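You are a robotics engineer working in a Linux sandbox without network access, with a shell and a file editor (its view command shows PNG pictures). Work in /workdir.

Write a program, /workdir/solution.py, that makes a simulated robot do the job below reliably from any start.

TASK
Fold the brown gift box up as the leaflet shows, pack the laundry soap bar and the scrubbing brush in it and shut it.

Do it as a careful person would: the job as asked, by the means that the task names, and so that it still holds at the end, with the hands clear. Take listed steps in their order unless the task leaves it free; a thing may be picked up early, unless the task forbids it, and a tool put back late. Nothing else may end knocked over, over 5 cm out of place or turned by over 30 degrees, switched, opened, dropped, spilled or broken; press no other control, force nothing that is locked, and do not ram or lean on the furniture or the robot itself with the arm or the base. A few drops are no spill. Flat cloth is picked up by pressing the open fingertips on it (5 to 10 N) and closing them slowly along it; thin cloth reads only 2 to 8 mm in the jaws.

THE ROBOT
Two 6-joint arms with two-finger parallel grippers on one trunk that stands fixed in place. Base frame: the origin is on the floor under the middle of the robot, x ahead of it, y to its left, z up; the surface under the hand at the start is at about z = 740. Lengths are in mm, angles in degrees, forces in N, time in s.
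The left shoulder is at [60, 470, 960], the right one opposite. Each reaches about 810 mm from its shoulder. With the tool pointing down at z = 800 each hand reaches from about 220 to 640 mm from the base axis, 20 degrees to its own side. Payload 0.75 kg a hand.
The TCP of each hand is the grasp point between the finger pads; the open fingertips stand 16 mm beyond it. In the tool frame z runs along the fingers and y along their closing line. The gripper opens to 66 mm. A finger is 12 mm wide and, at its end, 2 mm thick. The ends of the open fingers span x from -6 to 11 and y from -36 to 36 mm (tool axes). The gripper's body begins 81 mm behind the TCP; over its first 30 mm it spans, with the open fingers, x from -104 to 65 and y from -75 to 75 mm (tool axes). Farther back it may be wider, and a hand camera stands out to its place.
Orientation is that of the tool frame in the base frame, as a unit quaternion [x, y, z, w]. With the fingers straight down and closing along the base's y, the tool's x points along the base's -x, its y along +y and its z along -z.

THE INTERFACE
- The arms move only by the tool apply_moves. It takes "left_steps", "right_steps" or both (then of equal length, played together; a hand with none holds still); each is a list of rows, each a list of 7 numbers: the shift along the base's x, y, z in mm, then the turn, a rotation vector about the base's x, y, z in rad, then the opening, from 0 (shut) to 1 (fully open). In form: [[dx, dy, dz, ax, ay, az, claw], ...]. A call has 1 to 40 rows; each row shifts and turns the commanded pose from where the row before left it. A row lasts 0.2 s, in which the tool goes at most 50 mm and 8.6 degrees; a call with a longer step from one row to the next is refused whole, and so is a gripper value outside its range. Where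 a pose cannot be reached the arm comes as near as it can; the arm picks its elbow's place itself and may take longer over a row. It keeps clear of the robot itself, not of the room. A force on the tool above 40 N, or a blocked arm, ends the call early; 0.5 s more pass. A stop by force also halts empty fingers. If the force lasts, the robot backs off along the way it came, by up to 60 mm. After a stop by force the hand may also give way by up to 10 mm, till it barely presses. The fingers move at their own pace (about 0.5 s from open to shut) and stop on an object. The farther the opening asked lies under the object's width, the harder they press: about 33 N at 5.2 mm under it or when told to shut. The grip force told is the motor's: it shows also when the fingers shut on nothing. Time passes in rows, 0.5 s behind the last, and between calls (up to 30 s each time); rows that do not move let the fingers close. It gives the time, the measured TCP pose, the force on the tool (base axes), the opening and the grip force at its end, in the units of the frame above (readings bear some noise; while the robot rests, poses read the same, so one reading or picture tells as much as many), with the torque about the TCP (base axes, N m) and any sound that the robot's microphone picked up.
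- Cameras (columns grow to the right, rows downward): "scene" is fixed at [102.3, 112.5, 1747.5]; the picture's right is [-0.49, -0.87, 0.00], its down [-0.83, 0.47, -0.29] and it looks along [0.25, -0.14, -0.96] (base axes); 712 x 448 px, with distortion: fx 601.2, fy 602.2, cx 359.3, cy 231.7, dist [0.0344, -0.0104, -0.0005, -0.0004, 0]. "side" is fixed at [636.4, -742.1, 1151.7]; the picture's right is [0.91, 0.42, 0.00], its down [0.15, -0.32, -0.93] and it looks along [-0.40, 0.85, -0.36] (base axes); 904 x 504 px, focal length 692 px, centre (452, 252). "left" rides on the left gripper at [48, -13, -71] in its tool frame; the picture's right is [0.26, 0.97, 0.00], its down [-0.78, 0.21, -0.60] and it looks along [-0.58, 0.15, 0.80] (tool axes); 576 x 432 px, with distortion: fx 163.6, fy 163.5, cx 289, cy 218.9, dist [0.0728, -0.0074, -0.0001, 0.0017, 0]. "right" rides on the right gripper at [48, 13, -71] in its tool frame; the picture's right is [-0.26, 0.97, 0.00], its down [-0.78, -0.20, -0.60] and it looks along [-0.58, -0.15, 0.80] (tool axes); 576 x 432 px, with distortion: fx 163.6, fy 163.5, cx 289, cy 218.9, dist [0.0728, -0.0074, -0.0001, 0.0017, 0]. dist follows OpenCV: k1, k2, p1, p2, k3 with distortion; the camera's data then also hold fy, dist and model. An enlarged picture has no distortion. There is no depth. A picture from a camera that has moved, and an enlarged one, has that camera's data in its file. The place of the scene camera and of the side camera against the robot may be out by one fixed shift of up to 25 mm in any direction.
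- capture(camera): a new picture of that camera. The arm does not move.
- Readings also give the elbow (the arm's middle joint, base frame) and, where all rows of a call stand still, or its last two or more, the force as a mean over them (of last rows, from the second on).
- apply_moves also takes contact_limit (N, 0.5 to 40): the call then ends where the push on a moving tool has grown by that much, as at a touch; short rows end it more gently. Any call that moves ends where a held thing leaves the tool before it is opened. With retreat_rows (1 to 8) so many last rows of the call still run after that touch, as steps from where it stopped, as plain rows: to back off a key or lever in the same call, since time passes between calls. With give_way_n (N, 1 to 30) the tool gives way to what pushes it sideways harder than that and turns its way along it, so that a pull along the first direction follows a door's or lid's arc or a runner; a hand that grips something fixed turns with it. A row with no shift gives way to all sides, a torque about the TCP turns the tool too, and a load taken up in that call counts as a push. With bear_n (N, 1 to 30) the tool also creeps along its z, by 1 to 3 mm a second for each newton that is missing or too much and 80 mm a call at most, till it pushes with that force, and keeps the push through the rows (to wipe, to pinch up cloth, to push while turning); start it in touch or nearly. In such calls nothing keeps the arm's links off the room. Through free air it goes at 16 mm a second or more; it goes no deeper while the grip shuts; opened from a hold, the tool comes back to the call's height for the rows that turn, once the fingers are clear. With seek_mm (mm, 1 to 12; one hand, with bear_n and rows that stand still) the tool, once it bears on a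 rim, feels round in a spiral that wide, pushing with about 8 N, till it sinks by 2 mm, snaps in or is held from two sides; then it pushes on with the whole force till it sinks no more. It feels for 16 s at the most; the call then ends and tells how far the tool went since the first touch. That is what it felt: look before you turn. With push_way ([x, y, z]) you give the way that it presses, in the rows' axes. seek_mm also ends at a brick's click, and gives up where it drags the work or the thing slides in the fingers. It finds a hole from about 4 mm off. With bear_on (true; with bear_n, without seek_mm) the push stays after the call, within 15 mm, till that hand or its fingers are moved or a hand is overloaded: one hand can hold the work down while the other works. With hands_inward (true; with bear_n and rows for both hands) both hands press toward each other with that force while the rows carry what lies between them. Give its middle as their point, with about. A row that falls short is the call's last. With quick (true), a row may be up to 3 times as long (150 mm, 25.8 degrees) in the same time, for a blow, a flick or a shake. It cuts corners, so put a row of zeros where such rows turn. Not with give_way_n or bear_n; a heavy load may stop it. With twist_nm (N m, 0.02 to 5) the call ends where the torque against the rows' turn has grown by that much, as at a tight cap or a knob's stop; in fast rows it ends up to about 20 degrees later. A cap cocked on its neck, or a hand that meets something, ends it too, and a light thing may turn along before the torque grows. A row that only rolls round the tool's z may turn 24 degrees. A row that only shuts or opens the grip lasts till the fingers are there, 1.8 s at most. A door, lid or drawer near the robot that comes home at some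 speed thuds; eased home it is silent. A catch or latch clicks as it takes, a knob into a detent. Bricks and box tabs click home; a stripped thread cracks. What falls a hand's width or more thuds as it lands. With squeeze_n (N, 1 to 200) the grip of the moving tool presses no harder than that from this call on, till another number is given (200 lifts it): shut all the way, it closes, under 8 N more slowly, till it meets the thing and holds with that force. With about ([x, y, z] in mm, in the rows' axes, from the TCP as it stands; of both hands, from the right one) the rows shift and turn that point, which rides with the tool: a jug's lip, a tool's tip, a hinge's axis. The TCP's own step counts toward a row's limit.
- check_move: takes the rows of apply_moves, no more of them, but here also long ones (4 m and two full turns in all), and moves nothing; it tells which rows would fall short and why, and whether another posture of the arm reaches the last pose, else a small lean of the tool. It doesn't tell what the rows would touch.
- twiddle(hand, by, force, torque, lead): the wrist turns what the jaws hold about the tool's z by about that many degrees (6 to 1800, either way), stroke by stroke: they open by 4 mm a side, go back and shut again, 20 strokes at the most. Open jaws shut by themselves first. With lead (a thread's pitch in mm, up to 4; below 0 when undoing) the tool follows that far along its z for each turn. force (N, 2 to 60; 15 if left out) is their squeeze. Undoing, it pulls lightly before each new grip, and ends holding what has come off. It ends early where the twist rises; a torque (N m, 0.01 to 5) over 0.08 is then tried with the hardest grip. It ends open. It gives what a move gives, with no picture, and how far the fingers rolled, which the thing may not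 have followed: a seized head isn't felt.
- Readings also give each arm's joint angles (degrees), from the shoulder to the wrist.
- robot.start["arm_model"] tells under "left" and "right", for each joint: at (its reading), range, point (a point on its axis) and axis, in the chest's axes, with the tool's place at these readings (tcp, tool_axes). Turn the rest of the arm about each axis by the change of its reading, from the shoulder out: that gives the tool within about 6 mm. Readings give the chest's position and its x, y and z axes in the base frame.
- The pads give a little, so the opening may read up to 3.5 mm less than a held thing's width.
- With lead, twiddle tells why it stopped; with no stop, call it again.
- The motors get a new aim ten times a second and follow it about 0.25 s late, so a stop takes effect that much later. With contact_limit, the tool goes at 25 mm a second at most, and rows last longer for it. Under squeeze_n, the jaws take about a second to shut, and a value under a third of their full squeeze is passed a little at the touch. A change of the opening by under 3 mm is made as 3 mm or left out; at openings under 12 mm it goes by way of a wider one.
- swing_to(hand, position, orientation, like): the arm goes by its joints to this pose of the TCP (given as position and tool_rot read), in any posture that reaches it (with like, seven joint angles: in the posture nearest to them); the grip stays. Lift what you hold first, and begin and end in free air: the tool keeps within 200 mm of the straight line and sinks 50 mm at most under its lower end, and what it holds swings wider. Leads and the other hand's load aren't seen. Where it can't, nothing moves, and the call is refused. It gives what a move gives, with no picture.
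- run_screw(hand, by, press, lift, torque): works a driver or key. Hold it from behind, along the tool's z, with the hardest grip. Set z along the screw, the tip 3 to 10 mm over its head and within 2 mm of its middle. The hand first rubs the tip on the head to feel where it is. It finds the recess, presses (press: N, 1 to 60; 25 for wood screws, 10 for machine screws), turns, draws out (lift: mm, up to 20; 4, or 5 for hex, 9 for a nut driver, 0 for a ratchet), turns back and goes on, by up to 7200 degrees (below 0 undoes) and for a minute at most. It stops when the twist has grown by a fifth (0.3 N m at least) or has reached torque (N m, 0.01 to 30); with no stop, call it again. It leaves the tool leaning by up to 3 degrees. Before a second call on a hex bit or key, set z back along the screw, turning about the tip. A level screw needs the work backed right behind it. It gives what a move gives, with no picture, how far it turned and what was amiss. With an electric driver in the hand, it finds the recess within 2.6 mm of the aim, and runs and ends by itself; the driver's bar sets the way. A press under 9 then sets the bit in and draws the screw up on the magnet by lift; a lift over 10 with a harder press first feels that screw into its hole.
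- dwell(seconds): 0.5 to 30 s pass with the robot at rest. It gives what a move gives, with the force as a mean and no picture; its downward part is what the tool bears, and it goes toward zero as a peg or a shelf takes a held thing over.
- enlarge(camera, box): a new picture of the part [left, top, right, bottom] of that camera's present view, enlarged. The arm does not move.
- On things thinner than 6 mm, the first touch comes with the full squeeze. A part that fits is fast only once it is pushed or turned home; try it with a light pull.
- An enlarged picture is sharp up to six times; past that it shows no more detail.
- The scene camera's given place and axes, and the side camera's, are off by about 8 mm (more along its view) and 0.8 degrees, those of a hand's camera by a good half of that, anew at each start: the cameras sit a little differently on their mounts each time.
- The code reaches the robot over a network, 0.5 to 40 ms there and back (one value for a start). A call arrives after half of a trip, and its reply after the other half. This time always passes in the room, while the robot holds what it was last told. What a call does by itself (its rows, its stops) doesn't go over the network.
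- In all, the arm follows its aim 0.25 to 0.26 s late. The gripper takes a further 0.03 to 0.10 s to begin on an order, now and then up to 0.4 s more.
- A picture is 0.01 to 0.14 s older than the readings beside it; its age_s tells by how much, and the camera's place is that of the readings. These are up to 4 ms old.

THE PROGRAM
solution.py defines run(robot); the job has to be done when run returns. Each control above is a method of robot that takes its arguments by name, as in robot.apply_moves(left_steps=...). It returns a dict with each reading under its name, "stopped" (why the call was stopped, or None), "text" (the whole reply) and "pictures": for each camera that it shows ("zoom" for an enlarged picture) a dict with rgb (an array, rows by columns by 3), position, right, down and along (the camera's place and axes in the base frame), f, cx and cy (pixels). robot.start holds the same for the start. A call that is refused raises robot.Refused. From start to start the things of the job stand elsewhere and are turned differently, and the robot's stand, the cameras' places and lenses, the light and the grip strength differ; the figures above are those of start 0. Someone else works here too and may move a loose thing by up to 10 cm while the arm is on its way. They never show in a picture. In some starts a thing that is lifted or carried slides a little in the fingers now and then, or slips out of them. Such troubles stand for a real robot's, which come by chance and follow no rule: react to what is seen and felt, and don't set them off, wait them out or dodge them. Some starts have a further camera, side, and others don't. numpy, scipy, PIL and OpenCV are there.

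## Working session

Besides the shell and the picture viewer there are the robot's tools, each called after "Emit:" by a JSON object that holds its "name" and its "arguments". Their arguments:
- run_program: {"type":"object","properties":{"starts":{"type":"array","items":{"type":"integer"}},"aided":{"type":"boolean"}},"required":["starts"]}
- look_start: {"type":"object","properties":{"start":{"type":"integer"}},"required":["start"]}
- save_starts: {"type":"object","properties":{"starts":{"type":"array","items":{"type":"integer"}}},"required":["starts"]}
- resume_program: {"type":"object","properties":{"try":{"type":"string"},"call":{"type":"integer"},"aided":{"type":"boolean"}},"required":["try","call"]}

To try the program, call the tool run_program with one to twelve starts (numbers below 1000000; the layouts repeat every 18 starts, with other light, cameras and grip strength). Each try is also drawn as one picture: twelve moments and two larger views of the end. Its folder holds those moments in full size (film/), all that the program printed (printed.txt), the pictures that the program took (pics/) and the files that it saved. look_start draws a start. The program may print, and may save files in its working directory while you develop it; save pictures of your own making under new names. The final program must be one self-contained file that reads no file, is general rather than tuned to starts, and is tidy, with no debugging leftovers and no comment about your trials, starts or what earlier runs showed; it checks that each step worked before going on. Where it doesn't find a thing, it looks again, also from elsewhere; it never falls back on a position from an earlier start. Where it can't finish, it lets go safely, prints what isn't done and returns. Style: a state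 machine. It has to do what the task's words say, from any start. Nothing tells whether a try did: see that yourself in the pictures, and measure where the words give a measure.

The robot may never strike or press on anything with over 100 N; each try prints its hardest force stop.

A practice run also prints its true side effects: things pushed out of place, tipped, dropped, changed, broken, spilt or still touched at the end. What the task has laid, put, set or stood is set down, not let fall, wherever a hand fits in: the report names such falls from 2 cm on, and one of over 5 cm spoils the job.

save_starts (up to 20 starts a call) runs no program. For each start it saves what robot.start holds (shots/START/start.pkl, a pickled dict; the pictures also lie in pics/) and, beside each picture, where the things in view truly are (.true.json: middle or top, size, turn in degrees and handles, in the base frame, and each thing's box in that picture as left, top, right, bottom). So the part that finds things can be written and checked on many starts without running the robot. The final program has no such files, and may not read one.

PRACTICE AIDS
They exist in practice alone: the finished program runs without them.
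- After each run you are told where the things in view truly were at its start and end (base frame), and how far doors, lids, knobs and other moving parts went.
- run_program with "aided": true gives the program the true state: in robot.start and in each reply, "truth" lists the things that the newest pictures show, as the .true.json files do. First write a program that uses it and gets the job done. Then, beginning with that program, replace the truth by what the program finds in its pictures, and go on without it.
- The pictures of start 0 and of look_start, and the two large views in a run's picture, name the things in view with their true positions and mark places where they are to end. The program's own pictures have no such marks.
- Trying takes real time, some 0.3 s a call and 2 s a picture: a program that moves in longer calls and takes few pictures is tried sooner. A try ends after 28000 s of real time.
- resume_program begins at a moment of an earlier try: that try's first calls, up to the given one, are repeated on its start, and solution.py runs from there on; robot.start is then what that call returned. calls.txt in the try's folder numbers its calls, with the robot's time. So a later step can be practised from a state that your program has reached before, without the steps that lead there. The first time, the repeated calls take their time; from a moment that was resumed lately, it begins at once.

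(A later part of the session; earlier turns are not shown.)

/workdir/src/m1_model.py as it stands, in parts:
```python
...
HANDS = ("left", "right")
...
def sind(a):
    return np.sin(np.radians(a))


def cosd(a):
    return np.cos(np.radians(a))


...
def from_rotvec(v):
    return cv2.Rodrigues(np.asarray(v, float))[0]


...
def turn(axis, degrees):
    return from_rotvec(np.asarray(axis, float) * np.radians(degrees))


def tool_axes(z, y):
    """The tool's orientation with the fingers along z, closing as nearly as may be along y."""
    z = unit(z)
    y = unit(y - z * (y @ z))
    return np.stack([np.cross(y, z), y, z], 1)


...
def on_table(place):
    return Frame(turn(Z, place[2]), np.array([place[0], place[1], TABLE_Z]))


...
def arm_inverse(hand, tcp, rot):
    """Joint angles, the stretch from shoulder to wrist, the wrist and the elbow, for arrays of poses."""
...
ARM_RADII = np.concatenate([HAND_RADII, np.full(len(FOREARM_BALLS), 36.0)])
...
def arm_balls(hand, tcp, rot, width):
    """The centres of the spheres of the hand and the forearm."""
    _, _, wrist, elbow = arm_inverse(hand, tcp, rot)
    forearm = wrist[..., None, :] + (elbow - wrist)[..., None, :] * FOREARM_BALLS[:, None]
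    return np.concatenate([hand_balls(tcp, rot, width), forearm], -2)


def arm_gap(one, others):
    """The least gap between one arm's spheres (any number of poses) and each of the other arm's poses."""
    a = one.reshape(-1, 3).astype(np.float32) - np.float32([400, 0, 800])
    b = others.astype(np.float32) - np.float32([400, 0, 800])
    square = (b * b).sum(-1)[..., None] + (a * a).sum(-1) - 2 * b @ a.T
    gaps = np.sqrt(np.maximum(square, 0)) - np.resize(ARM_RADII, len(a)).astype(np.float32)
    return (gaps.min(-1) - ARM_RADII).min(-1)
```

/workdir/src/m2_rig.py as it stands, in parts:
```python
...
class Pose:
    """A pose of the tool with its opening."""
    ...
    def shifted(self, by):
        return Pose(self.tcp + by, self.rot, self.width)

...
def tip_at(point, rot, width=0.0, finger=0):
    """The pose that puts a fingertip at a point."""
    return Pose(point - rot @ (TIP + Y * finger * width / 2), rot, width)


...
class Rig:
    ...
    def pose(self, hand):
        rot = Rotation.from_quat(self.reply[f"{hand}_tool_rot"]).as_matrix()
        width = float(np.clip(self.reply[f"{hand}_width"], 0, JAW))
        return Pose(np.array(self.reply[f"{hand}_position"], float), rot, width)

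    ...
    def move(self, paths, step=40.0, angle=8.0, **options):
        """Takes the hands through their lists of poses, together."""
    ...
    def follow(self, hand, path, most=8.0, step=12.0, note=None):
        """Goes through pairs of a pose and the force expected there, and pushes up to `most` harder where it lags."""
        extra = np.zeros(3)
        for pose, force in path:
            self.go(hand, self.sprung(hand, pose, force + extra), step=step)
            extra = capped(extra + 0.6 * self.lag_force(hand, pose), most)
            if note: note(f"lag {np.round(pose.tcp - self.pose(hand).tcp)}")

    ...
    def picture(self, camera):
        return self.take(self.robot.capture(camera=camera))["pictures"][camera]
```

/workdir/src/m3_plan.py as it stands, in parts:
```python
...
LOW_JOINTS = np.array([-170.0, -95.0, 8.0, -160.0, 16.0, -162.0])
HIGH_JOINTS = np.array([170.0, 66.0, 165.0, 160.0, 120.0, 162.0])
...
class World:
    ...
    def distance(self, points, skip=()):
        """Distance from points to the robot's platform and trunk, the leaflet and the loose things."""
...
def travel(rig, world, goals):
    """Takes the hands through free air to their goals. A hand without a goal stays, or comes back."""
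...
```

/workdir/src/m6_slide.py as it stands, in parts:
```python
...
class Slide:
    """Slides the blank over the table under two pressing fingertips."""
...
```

```bash
cd /workdir; cat src/m6_slide.py src/m7_job.py dev/harness.py dev/t1.py dev/pr.sh dev/build.sh dev/jl.py dev/dry.py dev/feas.py dev/util.py dev/mont.py
```

```text
# ---------------------------------------------------------------- sliding the box about

class Slide:
    """Slides the blank over the table under two pressing fingertips."""
    PRESS = 14.0
    DRAG = 0.5

    def __init__(self, angles):
        spots = lying(grid((-55, 0, 55), (-165, -105, -45, 45, 105, 170, 245)) + grid((-120, 120), (-45, 45)), angles)
        ways = [way for way in anchor_ways(spots, (0, 15, 28), 60, 90)]
        self.holds = Choice(ways, [(1, angles)])

    def grips(self, world, places):
        """A way for each hand to press on the blank at all of these places, or None."""
        options = {}
        for hand in HANDS:
            cost, balls = np.zeros(len(self.holds.ways)), []
            for place in places:
                there = replace(world, box=on_table(place))
                numbers, costs, spheres = self.holds.within_reach(hand, there)
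                on_top = there.edge.inverse()(there.box(self.holds.tcp[numbers, 1]))[:, 0] > 30
                paid = np.full(len(cost), np.inf)
                paid[numbers[on_top]] = costs[on_top]
                cost += paid / len(places)
                balls.append(dict(zip(numbers, spheres)))
            kept = {}
            for i in np.argsort(cost)[:np.isfinite(cost).sum()]:
                kept.setdefault(tuple(self.holds.ways[i].style), []).append(i)
            options[hand] = [(cost[i], self.holds.ways[i], [at[i] for at in balls]) for some in kept.values() for i in some[:6]]
        pairs = [(a[0] + b[0] + (220 / span) ** 2, a, b) for a, b in itertools.product(*options.values())
                 if (span := np.linalg.norm(a[1].style - b[1].style)) > 135]
        for _, a, b in sorted(pairs, key=lambda pair: pair[0])[:400]:
            if all(arm_gap(one, other).min() > 25 for one, other in zip(a[2], b[2])):
                return {"left": a[1], "right": b[1]}
        return None

    def plan(self, world, goal):
        """The grips and the place to which they get the blank: the goal or part of the way."""
        for share in (1, 0.7, 0.45, 0.25):
            places = line_of_places(world.box.flat(), goal, 13)[:int(12 * share) + 1]
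            grips = self.grips(world, [places[0], places[len(places) // 2], places[-1]])
            if grips:
                return grips, places[-1]
        raise Trouble("no hold from which to slide the box")

    def perform(self, job, grips, goal):
        rig, start = job.rig, job.world.box.flat()
        for hand in HANDS:
            rig.press_on(hand, grips[hand].keys[1].seen_from(job.seen[hand]), -self.PRESS * Z)
        holds = {hand: rig.pose(hand).opened(0).seen_from(on_table(start).inverse()) for hand in HANDS}
        way = max(np.linalg.norm(on_table(goal)(hold.tcp) - on_table(start)(hold.tcp)) for hold in holds.values())
        places = line_of_places(start, goal, int(way / 22) + 2)
        extra = {hand: -self.PRESS * Z for hand in HANDS}
        for before, place in zip([*places[:-1], places[-2]], [*places[1:], places[-1]]):
            poses = {hand: holds[hand].seen_from(on_table(place)) for hand in HANDS}
            drag = {hand: capped(poses[hand].tcp - on_table(before)(holds[hand].tcp), self.DRAG * self.PRESS) for hand in HANDS}
            rig.move({hand: [rig.sprung(hand, poses[hand], extra[hand] + drag[hand])] for hand in HANDS}, step=8, angle=3)
            for hand in HANDS:
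                level = poses[hand].shifted(Z * (rig.pose(hand).tcp - poses[hand].tcp)[2])
                sideways = capped((extra[hand] + 0.4 * rig.lag_force(hand, level)) * (1, 1, 0), 6)
                extra[hand] = sideways + Z * (extra[hand][2] - 0.5 * (self.PRESS + rig.effort(hand)[2]))
            job.note_slide(place, poses)
        here = {hand: rig.pose(hand).opened(0) for hand in HANDS}
        rig.move({hand: [here[hand], here[hand].shifted(Z * 20)] for hand in HANDS}, step=8)
        rig.move({hand: [here[hand].shifted(Z * (HOVER - 20))] for hand in HANDS}, step=25)


def line_of_places(start, goal, count):
    return start + np.outer(np.linspace(0, 1, count), [*(goal - start)[:2], wrap(goal[2] - start[2])])


def rim_points(angles):
    """Points along the edges of all panels, in the box frame."""
    points = []
    for name, frame in panel_frames(angles).items():
        corners = np.pad(PANELS[name].outline, ((0, 0), (0, 1)))
        for a, b in zip(corners, np.roll(corners, 1, 0)):
            points.extend(frame(np.linspace(a, b, int(np.linalg.norm(b - a) / 40) + 1, endpoint=False)))
    return np.array(points)


def room_at(world, rim, places):
    """How much room the box has round it at each of these places, and before it would tip off the table."""
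    c, s = cosd(places[:, 2:]), sind(places[:, 2:])
    points = np.vstack([rim, rim.mean(0)])
    points = np.stack([places[:, :1] + c * points[:, 0] - s * points[:, 1], places[:, 1:2] + s * points[:, 0] + c * points[:, 1],
                       TABLE_Z + points[:, 2] + 0 * c], -1)
    middles = np.stack([points[:, -1], np.pad(places[:, :2], ((0, 0), (0, 1)))], 1)
    return np.minimum(world.distance(points).min(1), world.edge.inverse()(middles)[..., 0].min(1) - 45)


def choose_place(world, now, later):
    """The place to slide the box to, so that one of the steps `now` and as many as may be of `later` can be done."""
    here, rim = world.box.flat(), rim_points(world.angles)
    least = min(12.0, room_at(world, rim, here[None])[0] - 1)

    def burden(place, bound):
        there = replace(world, box=on_table(place))
        total = np.hypot(*(place - here)[:2]) / 200 + abs(wrap(place[2] - here[2])) / 60
        if total > bound or room_at(world, rim, place[None])[0] < 20:
            return np.inf
        if not any(plan_cost(step, there) < EASY for step in now):
            return np.inf
        if room_at(world, rim, line_of_places(here, place, 16)).min() < least:
            return np.inf
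        for step, weight in later:
            if total < bound:
                total += weight * plan_cost(step, there)
        return total

    best, bound = None, np.inf
    coarse = np.array(list(itertools.product(range(300, 620, 45), range(-300, 301, 60), range(0, 360, 18))), float)
    coarse = coarse[np.argsort(np.hypot(*(coarse - here).T[:2]) / 200 + abs(wrap(coarse[:, 2] - here[2])) / 60)]
    nudges = np.array(list(itertools.product((-22, 0, 22), (-30, 0, 30), (-9, 0, 9))), float)
    for places in (coarse[room_at(world, rim, coarse) > 20], here + 2 * nudges, None):
        for place in best + nudges if places is None and best is not None else () if places is None else places:
            total = burden(place, bound)
            if total < bound:
                best, bound = place, total
    if best is None:
        raise Trouble("no place on the table suits the next step")
    return best


# ---------------------------------------------------------------- what is still to be folded

def side_steps(angles):
    steps = []
    for name in SIDES:
        if angles[name] < 5:
            steps.append(Nick(name, angles, (-40, 0, 40)))
        elif angles[name] < 76:
            spots = grid(-PANELS[name].out[0] * np.array([20, 45, 70]), (-100, -50, 0, 50, 100))
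            steps.append(Fold(name, angles, (-50, 0, 50), spots))
    return steps


def ear_steps(angles):
    return [TuckEar(name, angles) for name in EARS if angles[name] < 78]


def front_steps(angles):
    if angles["front wall"] > 82 and sum(angles[name] for name in ROLL) > 260:
        return []
    if angles["front wall"] > 30:
        return [RollOver(angles)]
    if edge_of("inner wall", angles)[2] > 6:
        return [RaiseFront(angles)]
    return [Nick("inner wall", angles, (-15, 0, 15))]


def lid_edge_steps(angles):
    steps = []
    for name in (*WINGS, "lid flap"):
        out = PANELS[name].out
        offsets = np.array([210.0, 222.0, 235.0]) * out[0] if name in WINGS else (-40, 0, 40)
        if angles[name] < 5:
            steps.append(Nick(name, angles, offsets))
        elif angles[name] < 82:
            spots = grid(-out[0] * np.array([20, 45, 65]), (110, 160, 205, 250)) if name in WINGS else grid((-50, 0, 50), (45, 105, 150))
            steps.append(Fold(name, angles, offsets, spots, top=175.0, press=22.0))
    return steps


FOLDING = [side_steps, ear_steps, front_steps, lid_edge_steps]


def steps_ahead(stage, angles):
    """The steps that will be needed in this stage and the next, each with its weight in choosing a place."""
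    ahead = []
    for weight, wanted in zip((1.0, 0.3), FOLDING[FOLDING.index(stage):]):
        while steps := wanted(angles):
            ahead += [(step, weight) for step in steps]
            for step in steps:
                angles = {**angles, **step.result}
    return ahead


class Job:
    def parked(self, hand):
        return Pose(*arm_forward(hand, PARKED[hand])[:2], 0.0)

    def slide_to(self, goal):
        step = Slide(self.world.angles)
        grips, place = step.plan(self.world, goal)
        travel(self.rig, self.world, {hand: grips[hand].keys[0].seen_from(self.world.box) for hand in HANDS})
        self.look()
        step.perform(self, grips, place)
        self.look()

    def carry_out(self, step, plan):
        other = OTHER[plan.hand]
        goals = {plan.hand: plan.way.keys[0].seen_from(self.world.box),
                 other: plan.anchor.keys[0].seen_from(self.world.box) if plan.anchor else self.parked(other)}
        travel(self.rig, self.world, goals)
        self.rig.settle(*HANDS, within=3, tries=1)
        self.look()
        step.perform(self, plan)
        self.look()

    def fold(self, stage):
        """Does one step of a stage, or slides the box to where one can be done. True once the stage is complete."""
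        steps = stage(self.world.angles)
        plans = [(plan, step) for step in steps if (plan := best_plan(step, self.world)) and plan.cost < BEARABLE]
        if plans:
            plan, step = min(plans, key=lambda pair: pair[0].cost)
            self.carry_out(step, plan)
        elif steps:
            self.slide_to(choose_place(self.world, steps, steps_ahead(stage, self.world.angles)))
        return not steps


# ================= dev harness (truth as sight) =================
import pickle, time as _time
np.set_printoptions(precision=1, suppress=True, linewidth=200)
I = lambda v: ','.join(f'{x:.0f}' for x in v)
ROOMS = {(440, 101): ((250, 0, 0), (738, 136, 3))}

class DevRig(Rig):
    def __init__(s, robot):
        s.T = {}; s.log = []; s.aim = {}; s.calls = 0
        super().__init__(robot); s.take(robot.start)
    def take(s, r):
        for t in r.get('truth') or []: s.T[t['name'].replace('brown gift box ', '')] = t
        s.calls += 1
        if 'left_position' in r:
            for l in r['text'].split('\n'):
                if not l.startswith(('t:', 'left_', 'right_', 'chest', 'left joints allow', 'right joints allow')): print('   NOTE', l[:300])
        s.log.append(({h: (p.tcp, p.rot) for h, p in s.aim.items()}, {k: v for k, v in r.items() if k != 'pictures'}))
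        return super().take(r)
    def true_box(s):
        b = s.T['brown gift box']; return on_table([*b['centre'][:2], b['yaw']])
    def true_angles(s): return {k: s.T[k]['now'] for k in CREASES if k in s.T}
    def brief(s):
        b = s.T['brown gift box']
        short = lambda k: ''.join(w[0] for w in k.split())
        return f"t={s.reply['t']:.0f} #{s.calls - 1} ({b['centre'][0]:.0f},{b['centre'][1]:.0f},{b['yaw']:.0f}{'^%d' % b['tilt'] if b['tilt'] else ''}) " + ' '.join(f"{short(k)}={v:.{int(v < 9)}f}" for k, v in s.true_angles().items() if abs(v) > 0.6)
    def zoom(s, c, X, half):
        s.cams = getattr(s, 'cams', {})
        if c not in s.cams: s.cams[c] = s.picture(c)
        p = s.cams[c]
        d = np.asarray(X, float) - p['position']; z = d @ p['along']
        u = p['cx'] + p['f'] * (d @ p['right']) / z; v = p['cy'] + p['f'] * (d @ p['down']) / z
        H, W = p['rgb'].shape[:2]; a = half * p['f'] / z; b = a * H / W
        u = np.clip(u, a, W - a); v = np.clip(v, b, H - b)
        s.robot.enlarge(camera=c, box=[int(max(0, u - a)), int(max(0, v - b)), int(min(W, u + a)), int(min(H, v + b))]); s.calls += 1

class DevJob(Job):
    def __init__(s, robot, room=((250, 0, 0), (738, 136, 3))):
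        s.rig = DevRig(robot); s.rig.picture('scene'); s.verbose = True; s.plan = None
        s.world = World(None, on_table(room[0]), on_table(room[1]), {}, {}); s.look()
    def look(s):
        T = s.rig.T; w = s.world
        w.box = s.rig.true_box(); w.angles = s.rig.true_angles()
        for k, n in (('soap bar', 'laundry soap bar'), ('brush', 'scrubbing brush')):
            if n in T: w.things[k] = Frame(turn(Z, T[n]['yaw']), np.array([*T[n]['centre'][:2], T[n]['foot_top_z'][0]]))
        s.seen = {h: w.box for h in HANDS}
    def note(s, tag):
        if not s.verbose: return
        rig, h = s.rig, s.plan.hand; inv = s.seen[h].inverse()
        print("  ", tag, "tip", I(inv(rig.pose(h).tip(getattr(s.plan.way.style, 'finger', 0)))), 'F', I(inv.rot @ rig.effort(h)), 'A', I(inv.rot @ rig.effort(OTHER[h])), rig.brief())
    def carry_out(s, step, plan):
        s.plan = plan; k = plan.way.keys[1]
        print('==', type(step).__name__, step.name, plan.hand, f'cost {plan.cost:.1f}', 'z', I(k.rot[:, 2] * 10), 'tip', I(k.tip()), *(['anchor', I(plan.anchor.style), I(plan.anchor.keys[1].rot[:, 2] * 10)] if plan.anchor else []))
        super().carry_out(step, plan); print('   done', s.rig.brief())
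    def slide_to(s, goal):
        print('== Slide', I(goal), f'cpu {_time.process_time():.0f}'); super().slide_to(np.array(goal, float)); print('   done', s.rig.brief())
    def stage(s, stage, most=14):
        for _ in range(most):
            if s.fold(stage): return
        raise Trouble('too many steps')
    def note_slide(s, place, poses):
        if s.verbose: print('   slide', I(place), *[f"lag {I(poses[h].tcp - s.rig.pose(h).tcp)} F {I(s.rig.effort(h))}" for h in HANDS], s.rig.brief()[:30])

def run(robot):
    job = DevJob(robot)
    try: main(job)
    except Exception:
        import traceback; print(traceback.format_exc()[-700:])
    finally:
        print('END', job.rig.brief()); print(' ' * 2600); pickle.dump(job.rig.log, open('log.pkl', 'wb'))

def roll_experiment(job, step, plan):
    rig, hand, grip, box = job.rig, plan.hand, plan.way.style, job.seen[plan.hand]
    job.rig.zoom('side', job.world.box([0, 0, 30]), 150)
    end = step.on_arc(grip, 180).seen_from(box)
    for w in (14, 10, 6):
        rig.go(hand, rig.sprung(hand, end, box.rot @ Y * 5).opened(w)); job.note(f'w {rig.pose(hand).width} {rig.reply[hand + "_grasp_force"]}')
    job.rig.zoom('side', job.world.box([0, 0, 30]), 150)
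    rig.go(hand, end.opened(40), end.opened(40), end.opened(40).shifted(Z * 70), step=15); job.note('open')
DevJob.roll_experiment = roll_experiment

def main(job):
    job.world.edge = on_table((206, 0, 0)); job.world.leaflet = on_table((674, -12, 12))
    for stage in FOLDING[:3]:
        job.stage(stage, 9); job.rig.zoom('side', job.world.box([0, 0, 30]), 200)
#!/bin/bash
# last run's prints, optionally grepped
d=$(ls -d /workdir/runs/${RUN}* | tail -1); echo $d
grep -v '^ *$' $d/printed.txt | grep -E "${1:-.}" | cut -c1-${W:-170}
#!/bin/bash
# dev/build.sh [dev files...]  -> solution.py
cd /workdir
cat src/m*.py "$@" > solution.py
python3 -c "import ast;ast.parse(open('solution.py').read())"
import pickle,sys,glob; sys.path.insert(0,'/workdir')
from solution import *
run=sorted(glob.glob('/workdir/runs/'+sys.argv[1]+'*'))[-1]; h=sys.argv[2]; a,b=int(sys.argv[3]),int(sys.argv[4])
L=pickle.load(open(run+'/log.pkl','rb')); T={}; last=None
for i,(cmd,r) in enumerate(L):
    for t in r.get('truth') or []: T[t['name'].replace('brown gift box ','')]=t
    if 'left_position' not in r or not a<=i<b: continue
    bx=T['brown gift box']; B=turn(Z,bx['yaw'])
    q=arm_inverse(h,np.array(r[h+'_position']),Rotation.from_quat(r[h+'_tool_rot']).as_matrix())[0]; qc=arm_inverse(h,*cmd[h])[0]
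    J=arm_forward(h,q)[2]; tau=-J.T@np.r_[r[h+'_force'],r[h+'_moment']]
    print(i,'dq',(q-last if last is not None else q).round(1),'err',(qc-q).round(1),'tau',tau.round(1),'F',-B.T@r[h+'_force']); last=q
import sys,time; sys.path.insert(0,'/workdir')
from solution import *
def dry(place,edge,leaflet,things,stages=FOLDING,quiet=False):
    w=World(on_table(place),on_table(edge),on_table(leaflet),things,{k:0.0 for k in CREASES}); out=[]
    for stage in stages:
        for n in range(14):
            steps=stage(w.angles)
            if not steps: break
            plans=[(p,s) for s in steps if (p:=best_plan(s,w)) and p.cost<BEARABLE]
            if plans:
                p,s=min(plans,key=lambda x:x[0].cost); w.angles={**w.angles,**s.result}; out.append(f"{type(s).__name__[0]}{''.join(x[0] for x in s.name.split())}:{p.hand[0]}{p.cost:.1f}")
            else:
                t=time.time()
                try:
                    goal=choose_place(w,steps,steps_ahead(stage,w.angles)); g,to=Slide(w.angles).plan(w,goal)
                except Trouble as e: print(' '.join(out),'FAIL',e); return
                w.box=on_table(to); out.append(f"\n  [{I(goal)}{'' if np.allclose(to[:2],goal[:2]) else ' got '+I(to)} {time.time()-t:.0f}s]")
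    print(' '.join(out))
if __name__=='__main__':
    th={'soap bar':on_table((357,-330,12)),'brush':on_table((336,-225,8))}
    dry((398,58,38),(206,0,0),(674,-12,12),th)
import sys,time; sys.path.insert(0,'/workdir')
from solution import *
def show(step,angles,xs=(380,430,480),ys=(-60,30,120),yaws=(-60,-30,0,20,40,60,90)):
    t=time.time(); print(type(step).__name__,step.name,len(step.work.ways),step.anchors and len(step.anchors.ways))
    for x in xs:
        line=''
        for y in ys:
            for a in yaws:
                w=World(on_table([x,y,a]),on_table([150,0,0]),on_table([900,0,0]),{},angles)
                p=best_plan(step,w); line+=f'{p.cost:4.1f}{p.hand[0]}' if p else '  -  '
            line+='|'
        print(x,line)
    print(f'{time.time()-t:.1f}s')
if __name__=='__main__':
    A={k:0.0 for k in CREASES}
    A.update({'left side':12,'right side':12})
    show(fold_side('left side',A),A); A.update({'left side':85,'left front ear':-33,'left back ear':-33})
    show(fold_side('right side',A),A); A.update({'right side':85,'right front ear':-33,'right back ear':-33})
    for e in EARS:
        show(TuckEar(e,A),A); A={**A,e:87}
    show(Nick('inner wall',A,(-15,0,15)),A); A={**A,'inner wall':12}
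    show(RaiseFront(A),A); A={**A,'front wall':45}
    show(RollOver(A),A)
import json, pickle, glob, numpy as np, cv2
from PIL import Image
def loadpic(path):
    p=json.load(open(path.replace('.png','.json')))
    p={k:(np.array(v) if isinstance(v,list) else v) for k,v in p.items()}
    p['rgb']=np.array(Image.open(path).convert('RGB'))
    return p
def proj(p,X):
    X=np.asarray(X,float)-p['position']
    z=X@p['along']; x=X@p['right']/z; y=X@p['down']/z
    if 'dist' in p and p['dist'] is not None:
        k1,k2,p1,p2,k3=p['dist']; r2=x*x+y*y; s=1+r2*(k1+r2*(k2+r2*k3))
        x,y=x*s+2*p1*x*y+p2*(r2+2*x*x), y*s+p1*(r2+2*y*y)+2*p2*x*y
    return np.stack([p['cx']+p['f']*x,p['cy']+p.get('fy',p['f'])*y],-1),z
def rectify(p,O,U,V,nu,nv):
    u,v=np.meshgrid(np.arange(nu),np.arange(nv))
    X=np.asarray(O)+u[...,None]*np.asarray(U)+v[...,None]*np.asarray(V)
    uv,z=proj(p,X); uv[z<=0]=-9
    return cv2.remap(p['rgb'],uv[...,0].astype(np.float32),uv[...,1].astype(np.float32),cv2.INTER_LINEAR)
def start(i): return pickle.load(open(f'/workdir/shots/{i}/start.pkl','rb'))
def truth(i):
    th={}
    for f in glob.glob(f'/workdir/shots/{i}/pics/*.true.json'):
        for t in json.load(open(f))['things']: th[t['name']]=t
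    return th
import sys,glob
from PIL import Image, ImageDraw
# usage: mont.py run cols width [indices or names...]
run=sorted(glob.glob('/workdir/runs/'+sys.argv[1]+'*'))[-1]; cols=int(sys.argv[2]); w=int(sys.argv[3])
fs=[f for f in sorted(glob.glob(run+'/pics/*.png')) if not f.split('/')[-1].startswith('000')]
if len(sys.argv)>4:
    sel=[]
    for a in sys.argv[4:]:
        if ':' in a: i,j=a.split(':'); sel+=fs[int(i) if i else None:int(j) if j else None]
        elif a.lstrip('-').isdigit(): sel.append(fs[int(a)])
        else: sel+=sorted(glob.glob(run+'/'+a))
    fs=sel
ims=[Image.open(f).convert('RGB') for f in fs]
ims=[i.resize((w,int(i.size[1]*w/i.size[0])),Image.LANCZOS) for i in ims]
h=max(i.size[1] for i in ims)
M=Image.new('RGB',(w*cols,h*((len(ims)+cols-1)//cols)))
for k,(i,f) in enumerate(zip(ims,fs)):
    ImageDraw.Draw(i).text((3,3),f.split('/')[-1],fill=(255,0,0)); M.paste(i,((k%cols)*w,(k//cols)*h))
M.save('/workdir/pics/a.png'); print(run,len(fs),M.size)
```

View /workdir/start0/pics/000_side.png

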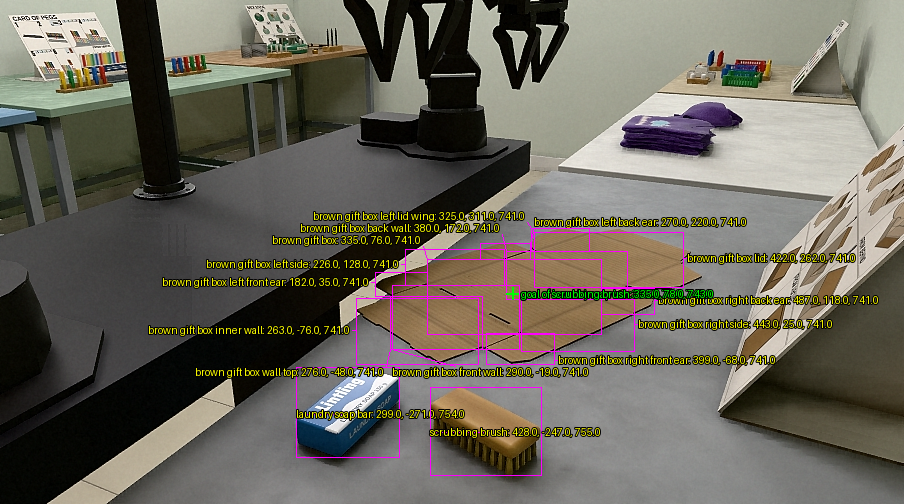

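```bash
cd /workdir
ls runs | tail -5; RUN=034 dev/pr.sh | head -70; cat runs/034*/calls.txt | cut -c1-100 | sed -n '1,6p;58,70p'
```

```text
030_start15
031_start15
032_start15
033_start15
034_start15
/workdir/runs/034_start15
== TuckEar left front ear right cost 1.2 z 3,2,-9 tip -96,-106,24 anchor 25,25,3 -1,-2,-10
   lag [ -4.  -2. -17.] tip -102,-116,34 F 6,-1,-2 A -1,1,-29 t=134 #14 (402,62,40) ls=84 lfe=-11.2 lbe=-25.5 rs=85 rfe=-33.5 rbe=-33.5
   lag [ -2.  -3. -14.] tip -84,-116,32 F 6,1,-2 A -0,1,-29 t=135 #15 (402,62,40) ls=84 lfe=9 lbe=-25.5 rs=85 rfe=-33.5 rbe=-33.5
   lag [ -0.  -3. -13.] tip -68,-109,32 F 7,2,-2 A 1,-1,-26 t=136 #16 (402,62,40) ls=84 lfe=32 lbe=-25.5 rs=85 rfe=-33.5 rbe=-33.5
   lag [  2.  -5. -11.] tip -55,-96,33 F 7,2,-2 A -1,-1,-26 t=137 #17 (402,62,40) ls=85 lfe=57 lbe=-25.5 rs=85 rfe=-33.5 rbe=-33.5
   lag [  6.  -6. -10.] tip -44,-80,45 F 7,2,-2 A -0,-1,-27 t=138 #18 (402,62,40) ls=82 lfe=82 lbe=-25.5 rs=85 rfe=-33.5 rbe=-33.5
   lag [ 6. -3. -3.] tip -46,-58,49 F 4,3,1 A -0,0,-28 t=139 #19 (402,62,40) ls=80 lfe=112 lbe=-25.5 rs=85 rfe=-33.5 rbe=-33.5
   lag [ 5. -2.  4.] tip -60,-38,43 F -9,-1,2 A -1,-0,-26 t=140 #20 (402,62,40) ls=79 lfe=149 lbe=-25.5 rs=85 rfe=-33.5 rbe=-33.5
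   lag [-3.  2. -0.] tip -76,-32,43 F -10,-1,2 A -0,0,-28 t=141 #21 (402,62,40) ls=79 lfe=172 lbe=-25.4 rs=85 rfe=-33.5 rbe=-33.5
   lag [-3.  3. -1.] tip -77,-33,44 F -8,-0,1 A -1,-1,-27 t=142 #22 (402,62,40) ls=79 lfe=172 lbe=-25.4 rs=85 rfe=-33.5 rbe=-33.5
   done t=148 #26 (400,63,40) ls=79 lfe=91 lbe=-25.2 rs=85 rfe=-33.5 rbe=-33.5
== TuckEar right back ear left cost 1.3 z -3,-2,-9 tip 102,98,25 anchor -50,-25,3 2,1,-10
   lag [ 7.  1. -1.] tip 106,116,18 F -3,6,3 A -2,-0,-29 t=160 #35 (402,66,40) ls=79 lfe=89 lbe=-25.2 rs=85 rfe=-33.5 rbe=-7.9
   lag [ 4.  2. -2.] tip 89,118,20 F -3,5,3 A -3,-0,-30 t=161 #36 (402,66,40) ls=79 lfe=89 lbe=-25.2 rs=85 rfe=-33.5 rbe=21
   lag [ 3. -1. -2.] tip 72,116,22 F -1,1,2 A -3,0,-28 t=162 #37 (402,66,40) ls=79 lfe=89 lbe=-25.2 rs=86 rfe=-33.5 rbe=40
   lag [ 1.  1. -9.] tip 57,102,29 F 1,-5,-1 A -3,0,-29 t=163 #38 (402,66,40) ls=79 lfe=89 lbe=-25.2 rs=82 rfe=-33.5 rbe=67
   lag [-1. -2. -4.] tip 47,92,37 F 0,-4,1 A -3,-0,-29 t=164 #39 (402,66,40) ls=79 lfe=89 lbe=-25.2 rs=82 rfe=-33.5 rbe=83
   lag [-3. -3. -8.] tip 46,67,52 F 1,-6,-1 A -3,0,-29 t=165 #40 (402,66,40) ls=79 lfe=89 lbe=-25.2 rs=82 rfe=-33.5 rbe=106
   lag [-3. -3. -6.] tip 60,43,53 F 1,-5,-0 A -3,-0,-27 t=166 #41 (402,66,40) ls=79 lfe=89 lbe=-25.2 rs=82 rfe=-33.5 rbe=51
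   lag [-2. -6. -4.] tip 81,31,47 F 2,-5,-1 A -4,-0,-28 t=167 #42 (402,66,40) ls=79 lfe=89 lbe=-25.2 rs=82 rfe=-33.5 rbe=51
   lag [-3. -5. -4.] tip 81,31,47 F 3,-6,-0 A -3,-1,-30 t=168 #43 (402,66,40) ls=79 lfe=89 lbe=-25.2 rs=82 rfe=-33.5 rbe=51
   done t=174 #47 (401,65,40) ls=79 lfe=89 lbe=-25.2 rs=82 rfe=-33.5 rbe=51
== TuckEar right back ear left cost 2.3 z 2,0,-10 tip 63,97,17 anchor -25,-105,3 2,1,-10
   lag [ 1.  5. -1.] tip 55,97,24 F -1,-7,-1 A 3,0,-28 t=189 #55 (402,66,40) ls=79 lfe=89 lbe=-25.2 rs=85 rfe=-33.5 rbe=71
   lag [-1.  1. -1.] tip 55,83,35 F 0,-7,-0 A 2,-1,-28 t=190 #56 (402,66,40^1) fw=0.7 bw=-1.1 ls=79 lfe=89 lbe=-25.2 rs=83 rfe=-33.5 rbe=91
   lag [-0. -2.  1.] tip 59,65,44 F 0,-7,-1 A 4,0,-27 t=190 #57 (402,66,40^1) fw=0.8 bw=-1.2 ls=79 lfe=89 lbe=-25.2 rs=83 rfe=-33.5 rbe=118
   lag [-1. -2.  1.] tip 71,43,45 F 1,-7,-1 A 3,-1,-28 t=191 #58 (402,66,40^1) bw=-0.7 ls=79 lfe=89 lbe=-25.2 rs=82 rfe=-33.5 rbe=152
   lag [ 1. -1.  0.] tip 84,30,42 F 3,-10,-4 A 7,1,-25 t=192 #59 (403,67,40) ls=79 lfe=89 lbe=-25.2 rs=81 rfe=-32.2 rbe=172
   lag [ 0. -1.  1.] tip 84,29,42 F 3,-10,-3 A 9,0,-25 t=193 #60 (403,67,40) ls=79 lfe=89 lbe=-25.2 rs=81 rfe=-32.2 rbe=172
   done t=199 #64 (402,64,39) ls=80 lfe=89 lbe=-25.3 rs=81 rfe=-31.7 rbe=92
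== Slide 367,60,333 cpu 20
   NOTE stops so far: 1, the hardest at 43 N
   NOTE stopped in row 5 (left hand): the force on the tool passed its limit at 43 N (the readings are from after the stop); the commanded pose is now the measured one
   ~~~~~~~~~~~~^^^^^^^^^^^^^^^^^^^^^^^^^^^^^^^^^^^^^^^^^^^^^^^^^^^^^^^^^^^^^^^^^^^^^^
  File "solution.py", line 402, in press_on
    self.go(hand, pose.shifted(-Z * 2), self.sprung(hand, pose.shifted(-Z * 2), -14 * Z), step=5)
    ~~~~~~~^^^^^^^^^^^^^^^^^^^^^^^^^^^^^^^^^^^^^^^^^^^^^^^^^^^^^^^^^^^^^^^^^^^^^^^^^^^^^^^^^^^^^^
  File "solution.py", line 351, in go
    self.move({hand: poses}, **options)
    ~~~~~~~~~^^^^^^^^^^^^^^^^^^^^^^^^^^
  File "solution.py", line 348, in move
    raise Trouble(reply["stopped"])
<run_path>.Trouble: stopped in row 5 (left hand): the force on the tool passed its limit at 43 N (the readings are from after the stop); the commanded pose is now the mea
END t=219 #68 (402,64,39) ls=80 lfe=89 lbe=-25.3 rs=81 rfe=-31.7 rbe=92
1 0.1 s capture
2 2.1 s apply_moves
3 2.8 s apply_moves
4 4.1 s apply_moves
5 4.8 s apply_moves
6 5.6 s apply_moves
58 76.9 s apply_moves
59 77.8 s apply_moves
60 78.8 s apply_moves
61 79.7 s apply_moves
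62 80.6 s apply_moves
63 82.1 s apply_moves
64 82.8 s apply_moves
65 83.5 s apply_moves
66 84.3 s apply_moves
67 85.0 s apply_moves
68 87.1 s apply_moves
69 88.2 s apply_moves
70 89.6 s apply_moves
```

```bash
cd /workdir; cat > dev/t3.py <<'E'

def main(job):
    rig = job.rig; job.world.edge = on_table((206, 0, 0)); job.world.leaflet = on_table((640, -12, 6))
    cmd = {h: rig.pose(h) for h in HANDS}; data = []; orig = rig.robot.apply_moves
    class R:
        def __getattr__(s, n): return getattr(rig0, n)
        def apply_moves(s, **k):
            r = orig(**k)
            for h in HANDS:
                for row in k.get(h + '_steps', []):
                    cmd[h] = Pose(cmd[h].tcp + row[:3], from_rotvec(row[3:6]) @ cmd[h].rot, 0)
            data.append(({h: (cmd[h].tcp, cmd[h].rot) for h in HANDS}, {a: b for a, b in r.items() if a not in ('pictures', 'truth')}))
            return r
    rig0 = rig.robot; rig.robot = R()
    rng = np.random.default_rng(int(job.world.box.origin[0])); n = 0
    try:
        while n < 30:
            goals = {}
            for h in HANDS:
                for _ in range(500):
                    lean = rng.uniform(0, 40); az = rng.uniform(0, 360)
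                    rot = tool_axes(turn(Z, az) @ (sind(lean), 0, -cosd(lean)), Y) @ turn(Z, rng.uniform(0, 360))
                    tip = job.world.box([rng.uniform(-130, 130), rng.uniform(-170, 280), rng.uniform(45, 110)])
                    p = tip_at(tip, rot, rng.choice([0, 30, 66])); q, st, _, _ = arm_inverse(h, p.tcp, p.rot)
                    b = arm_balls(h, p.tcp, p.rot, p.width)
                    if st < 575 and (q > LOW_JOINTS + 5).all() and (q < HIGH_JOINTS - 3).all() and (job.world.distance(b) - ARM_RADII).min() > 35 and (b[:, 2] - ARM_RADII).min() > 775: break
                goals[h] = p
            bl, br = (arm_balls(h, goals[h].tcp, goals[h].rot, goals[h].width) for h in HANDS)
            if arm_gap(bl, br[None])[0] < 65: continue
            try: travel(rig, job.world, goals)
            except Trouble as e:
                print(e)
                if 'free' in str(e): continue
                break
            n += 1
            for h in HANDS: rig.picture(h)
            for size in (14, 7, 3):
                rig.move({h: [goals[h].shifted(rng.uniform(-1, 1, 3) * size)] for h in HANDS})
            if n % 5 == 0: rig.move({h: [rig.aim[h]] * 3 for h in HANDS})
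    finally: pickle.dump(data, open('id.pkl', 'wb'))
E
dev/build.sh dev/harness.py dev/t3.py; ls runs/034*/ runs/034*/pics | head -20
```

```text
runs/034_start15/:
calls.txt
film
film.png
log.pkl
pics
printed.txt
solution.py

runs/034_start15/pics:
119_scene.json
119_scene.png
120_side.json
120_side.png
121_zoom.json
121_zoom.png
```

Emit:
{"name": "run_program", "arguments": {"starts": [15,3], "aided": true}}

```text
start 15: the program ran to its end; ended at 236 s after 187 calls; force stops 0; side effects: none; picture: runs/035_start15/film.png
truly, at the start (base frame, mm): brown gift box middle [398.0, 58.0, 741.0], turned 38.0 degrees; laundry soap bar middle [357.0, -330.0, 754.0], turned 12.0 degrees; brown gift box inside top [397.0, 60.0, 743.0], turned 38.0 degrees; scrubbing brush middle [336.0, -225.0, 755.0], turned 8.0 degrees; brown gift box back wall middle [333.0, 141.0, 741.0], turned to -0.0 degrees (shut 90.0, open 0.0); brown gift box left back ear middle [240.0, 65.0, 741.0], turned to 0.0 degrees (shut 90.0, open 0.0); brown gift box left side middle [303.0, -16.0, 741.0], turned to 0.0 degrees (shut 90.0, open 0.0); brown gift box lid middle [271.0, 220.0, 741.0], turned to -0.0 degrees (shut 90.0, open 0.0); brown gift box right back ear middle [429.0, 213.0, 741.0], turned to 0.0 degrees (shut 90.0, open 0.0); brown gift box right side middle [493.0, 133.0, 741.0], turned to -0.0 degrees (shut 90.0, open 0.0); brown gift box left lid wing middle [184.0, 156.0, 741.0], turned to 0.0 degrees (shut 90.0, open 0.0); brown gift box left front ear middle [367.0, -96.0, 741.0], turned to -0.0 degrees (shut 90.0, open 0.0); brown gift box front wall middle [463.0, -24.0, 741.0], turned to -0.0 degrees (shut 90.0, open 0.0); brown gift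 box right lid wing middle [355.0, 290.0, 741.0], turned to 0.0 degrees (shut 90.0, open 0.0); brown gift box wall top middle [483.0, -50.0, 741.0], turned to -0.0 degrees (shut 90.0, open 0.0); brown gift box right front ear middle [556.0, 52.0, 741.0], turned to -0.0 degrees (shut 90.0, open 0.0)
truly, at the end (base frame, mm): brown gift box middle [398.0, 58.0, 741.0], turned 38.0 degrees; laundry soap bar middle [357.0, -330.0, 754.0], turned 12.0 degrees; brown gift box inside top [397.0, 60.0, 743.0], turned 38.0 degrees; scrubbing brush middle [336.0, -225.0, 755.0], turned 8.0 degrees; brown gift box right back ear middle [429.0, 213.0, 741.0], turned to 0.0 degrees (shut 90.0, open 0.0); brown gift box right lid wing middle [355.0, 290.0, 741.0], turned to 0.0 degrees (shut 90.0, open 0.0); brown gift box wall top middle [483.0, -50.0, 741.0], turned to -0.0 degrees (shut 90.0, open 0.0); brown gift box inner wall middle [502.0, -74.0, 741.0], turned to -0.0 degrees (shut 90.0, open 0.0); brown gift box front wall middle [463.0, -24.0, 741.0], turned to -0.0 degrees (shut 90.0, open 0.0); brown gift box left front ear middle [367.0, -96.0, 741.0], turned to -0.0 degrees (shut 90.0, open 0.0); brown gift box back wall middle [333.0, 141.0, 741.0], turned to -0.0 degrees (shut 90.0, open 0.0); brown gift box lid middle [271.0, 220.0, 741.0], turned to -0.0 degrees (shut 90.0, open 0.0); brown gift box right side middle [493.0, 133.0, 741.0], turned to -0.0 degrees (shut 90.0, open 0.0); brown gift box left side middle [303.0, -16.0, 741.0], turned to 0.0 degrees (shut 90.0, open 0.0); brown gift box right front ear middle [556.0, 52.0, 741.0], turned to -0.0 degrees (shut 90.0, open 0.0); brown gift box lid flap middle [212.0, 295.0, 741.0], turned to 0.0 degrees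 (shut 90.0, open 0.0)
truly, parts that move: brown gift box back wall turns from 90 (shut) to 0 (open) degrees: -0 at the start, -0 to -0 on the way, -0 at the end; brown gift box left back ear turns from 90 (shut) to 0 (open) degrees: 0 at the start, 0 to 0 on the way, 0 at the end; brown gift box left side turns from 90 (shut) to 0 (open) degrees: 0 at the start, 0 to 0 on the way, 0 at the end; brown gift box lid turns from 90 (shut) to 0 (open) degrees: -0 at the start, -0 to -0 on the way, -0 at the end; brown gift box right back ear turns from 90 (shut) to 0 (open) degrees: 0 at the start, 0 to 0 on the way, 0 at the end; brown gift box right side turns from 90 (shut) to 0 (open) degrees: -0 at the start, -0 to -0 on the way, -0 at the end; brown gift box left lid wing turns from 90 (shut) to 0 (open) degrees: 0 at the start, 0 to 0 on the way, 0 at the end; brown gift box left front ear turns from 90 (shut) to 0 (open) degrees: -0 at the start, -0 to -0 on the way, -0 at the end

start 3: the program ran to its end; ended at 244 s after 188 calls; force stops 0; side effects: none; picture: runs/035_start3/film.png
truly, at the start (base frame, mm): brown gift box middle [429.0, 33.0, 741.0], turned -4.0 degrees; laundry soap bar middle [600.0, -265.0, 754.0], turned 159.0 degrees; brown gift box inside top [429.0, 34.0, 743.0], turned -4.0 degrees; scrubbing brush middle [469.0, -245.0, 755.0], turned -35.0 degrees; brown gift box left side middle [309.0, 41.0, 741.0], turned to 0.0 degrees (shut 90.0, open 0.0); brown gift box left back ear middle [315.0, 143.0, 741.0], turned to 0.0 degrees (shut 90.0, open 0.0); brown gift box back wall middle [435.0, 138.0, 741.0], turned to -0.0 degrees (shut 90.0, open 0.0); brown gift box left front ear middle [302.0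, -62.0, 741.0], turned to -0.0 degrees (shut 90.0, open 0.0); brown gift box left lid wing middle [334.0, 248.0, 741.0], turned to 0.0 degrees (shut 90.0, open 0.0); brown gift box front wall middle [422.0, -72.0, 741.0], turned to -0.0 degrees (shut 90.0, open 0.0); brown gift box lid middle [442.0, 238.0, 741.0], turned to 0.0 degrees (shut 90.0, open 0.0); brown gift box wall top middle [420.0, -104.0, 741.0], turned to -0.0 degrees (shut 90.0, open 0.0); brown gift box right side middle [548.0, 25.0, 741.0], turned to -0.0 degrees (shut 90.0, open 0.0); brown gift box right back ear middle [555.0, 127.0, 741.0], turned to 0.0 degrees (shut 90.0, open 0.0); brown gift box inner wall middle [418.0, -135.0, 741.0], turned to -0.0 degrees (shut 90.0, open 0.0); brown gift box right front ear middle [542.0, -77.0, 741.0], turned to -0.0 degrees (shut 90.0, open 0.0)
truly, at the end (base frame, mm): brown gift box middle [429.0, 33.0, 741.0], turned -4.0 degrees; laundry soap bar middle [600.0, -265.0, 754.0], turned 159.0 degrees; brown gift box inside top [429.0, 34.0, 743.0], turned -4.0 degrees; scrubbing brush middle [469.0, -245.0, 755.0], turned -35.0 degrees; brown gift box left front ear middle [302.0, -62.0, 741.0], turned to -0.0 degrees (shut 90.0, open 0.0); brown gift box left lid wing middle [334.0, 248.0, 741.0], turned to 0.0 degrees (shut 90.0, open 0.0); brown gift box wall top middle [420.0, -104.0, 741.0], turned to -0.0 degrees (shut 90.0, open 0.0); brown gift box left back ear middle [315.0, 143.0, 741.0], turned to 0.0 degrees (shut 90.0, open 0.0); brown gift box inner wall middle [418.0, -135.0, 741.0], turned to -0.0 degrees (shut 90.0, open 0.0); brown gift box front wall middle [422.0, -72.0, 741.0], turned to -0.0 degrees (shut 90.0, open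 0.0); brown gift box lid middle [442.0, 238.0, 741.0], turned to 0.0 degrees (shut 90.0, open 0.0); brown gift box back wall middle [435.0, 138.0, 741.0], turned to -0.0 degrees (shut 90.0, open 0.0); brown gift box left side middle [309.0, 41.0, 741.0], turned to 0.0 degrees (shut 90.0, open 0.0); brown gift box lid flap middle [448.0, 333.0, 741.0], turned to 0.0 degrees (shut 90.0, open 0.0); brown gift box right front ear middle [542.0, -77.0, 741.0], turned to -0.0 degrees (shut 90.0, open 0.0); brown gift box right lid wing middle [551.0, 234.0, 741.0], turned to 0.0 degrees (shut 90.0, open 0.0)
truly, parts that move: brown gift box left side turns from 90 (shut) to 0 (open) degrees: 0 at the start, 0 to 0 on the way, 0 at the end; brown gift box left back ear turns from 90 (shut) to 0 (open) degrees: 0 at the start, 0 to 0 on the way, 0 at the end; brown gift box back wall turns from 90 (shut) to 0 (open) degrees: -0 at the start, -0 to -0 on the way, -0 at the end; brown gift box left front ear turns from 90 (shut) to 0 (open) degrees: -0 at the start, -0 to -0 on the way, -0 at the end; brown gift box left lid wing turns from 90 (shut) to 0 (open) degrees: 0 at the start, 0 to 0 on the way, 0 at the end; brown gift box front wall turns from 90 (shut) to 0 (open) degrees: -0 at the start, -0 to -0 on the way, -0 at the end; brown gift box lid turns from 90 (shut) to 0 (open) degrees: 0 at the start, 0 to 0 on the way, 0 at the end; brown gift box wall top turns from 90 (shut) to 0 (open) degrees: -0 at the start, -0 to -0 on the way, -0 at the end
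```

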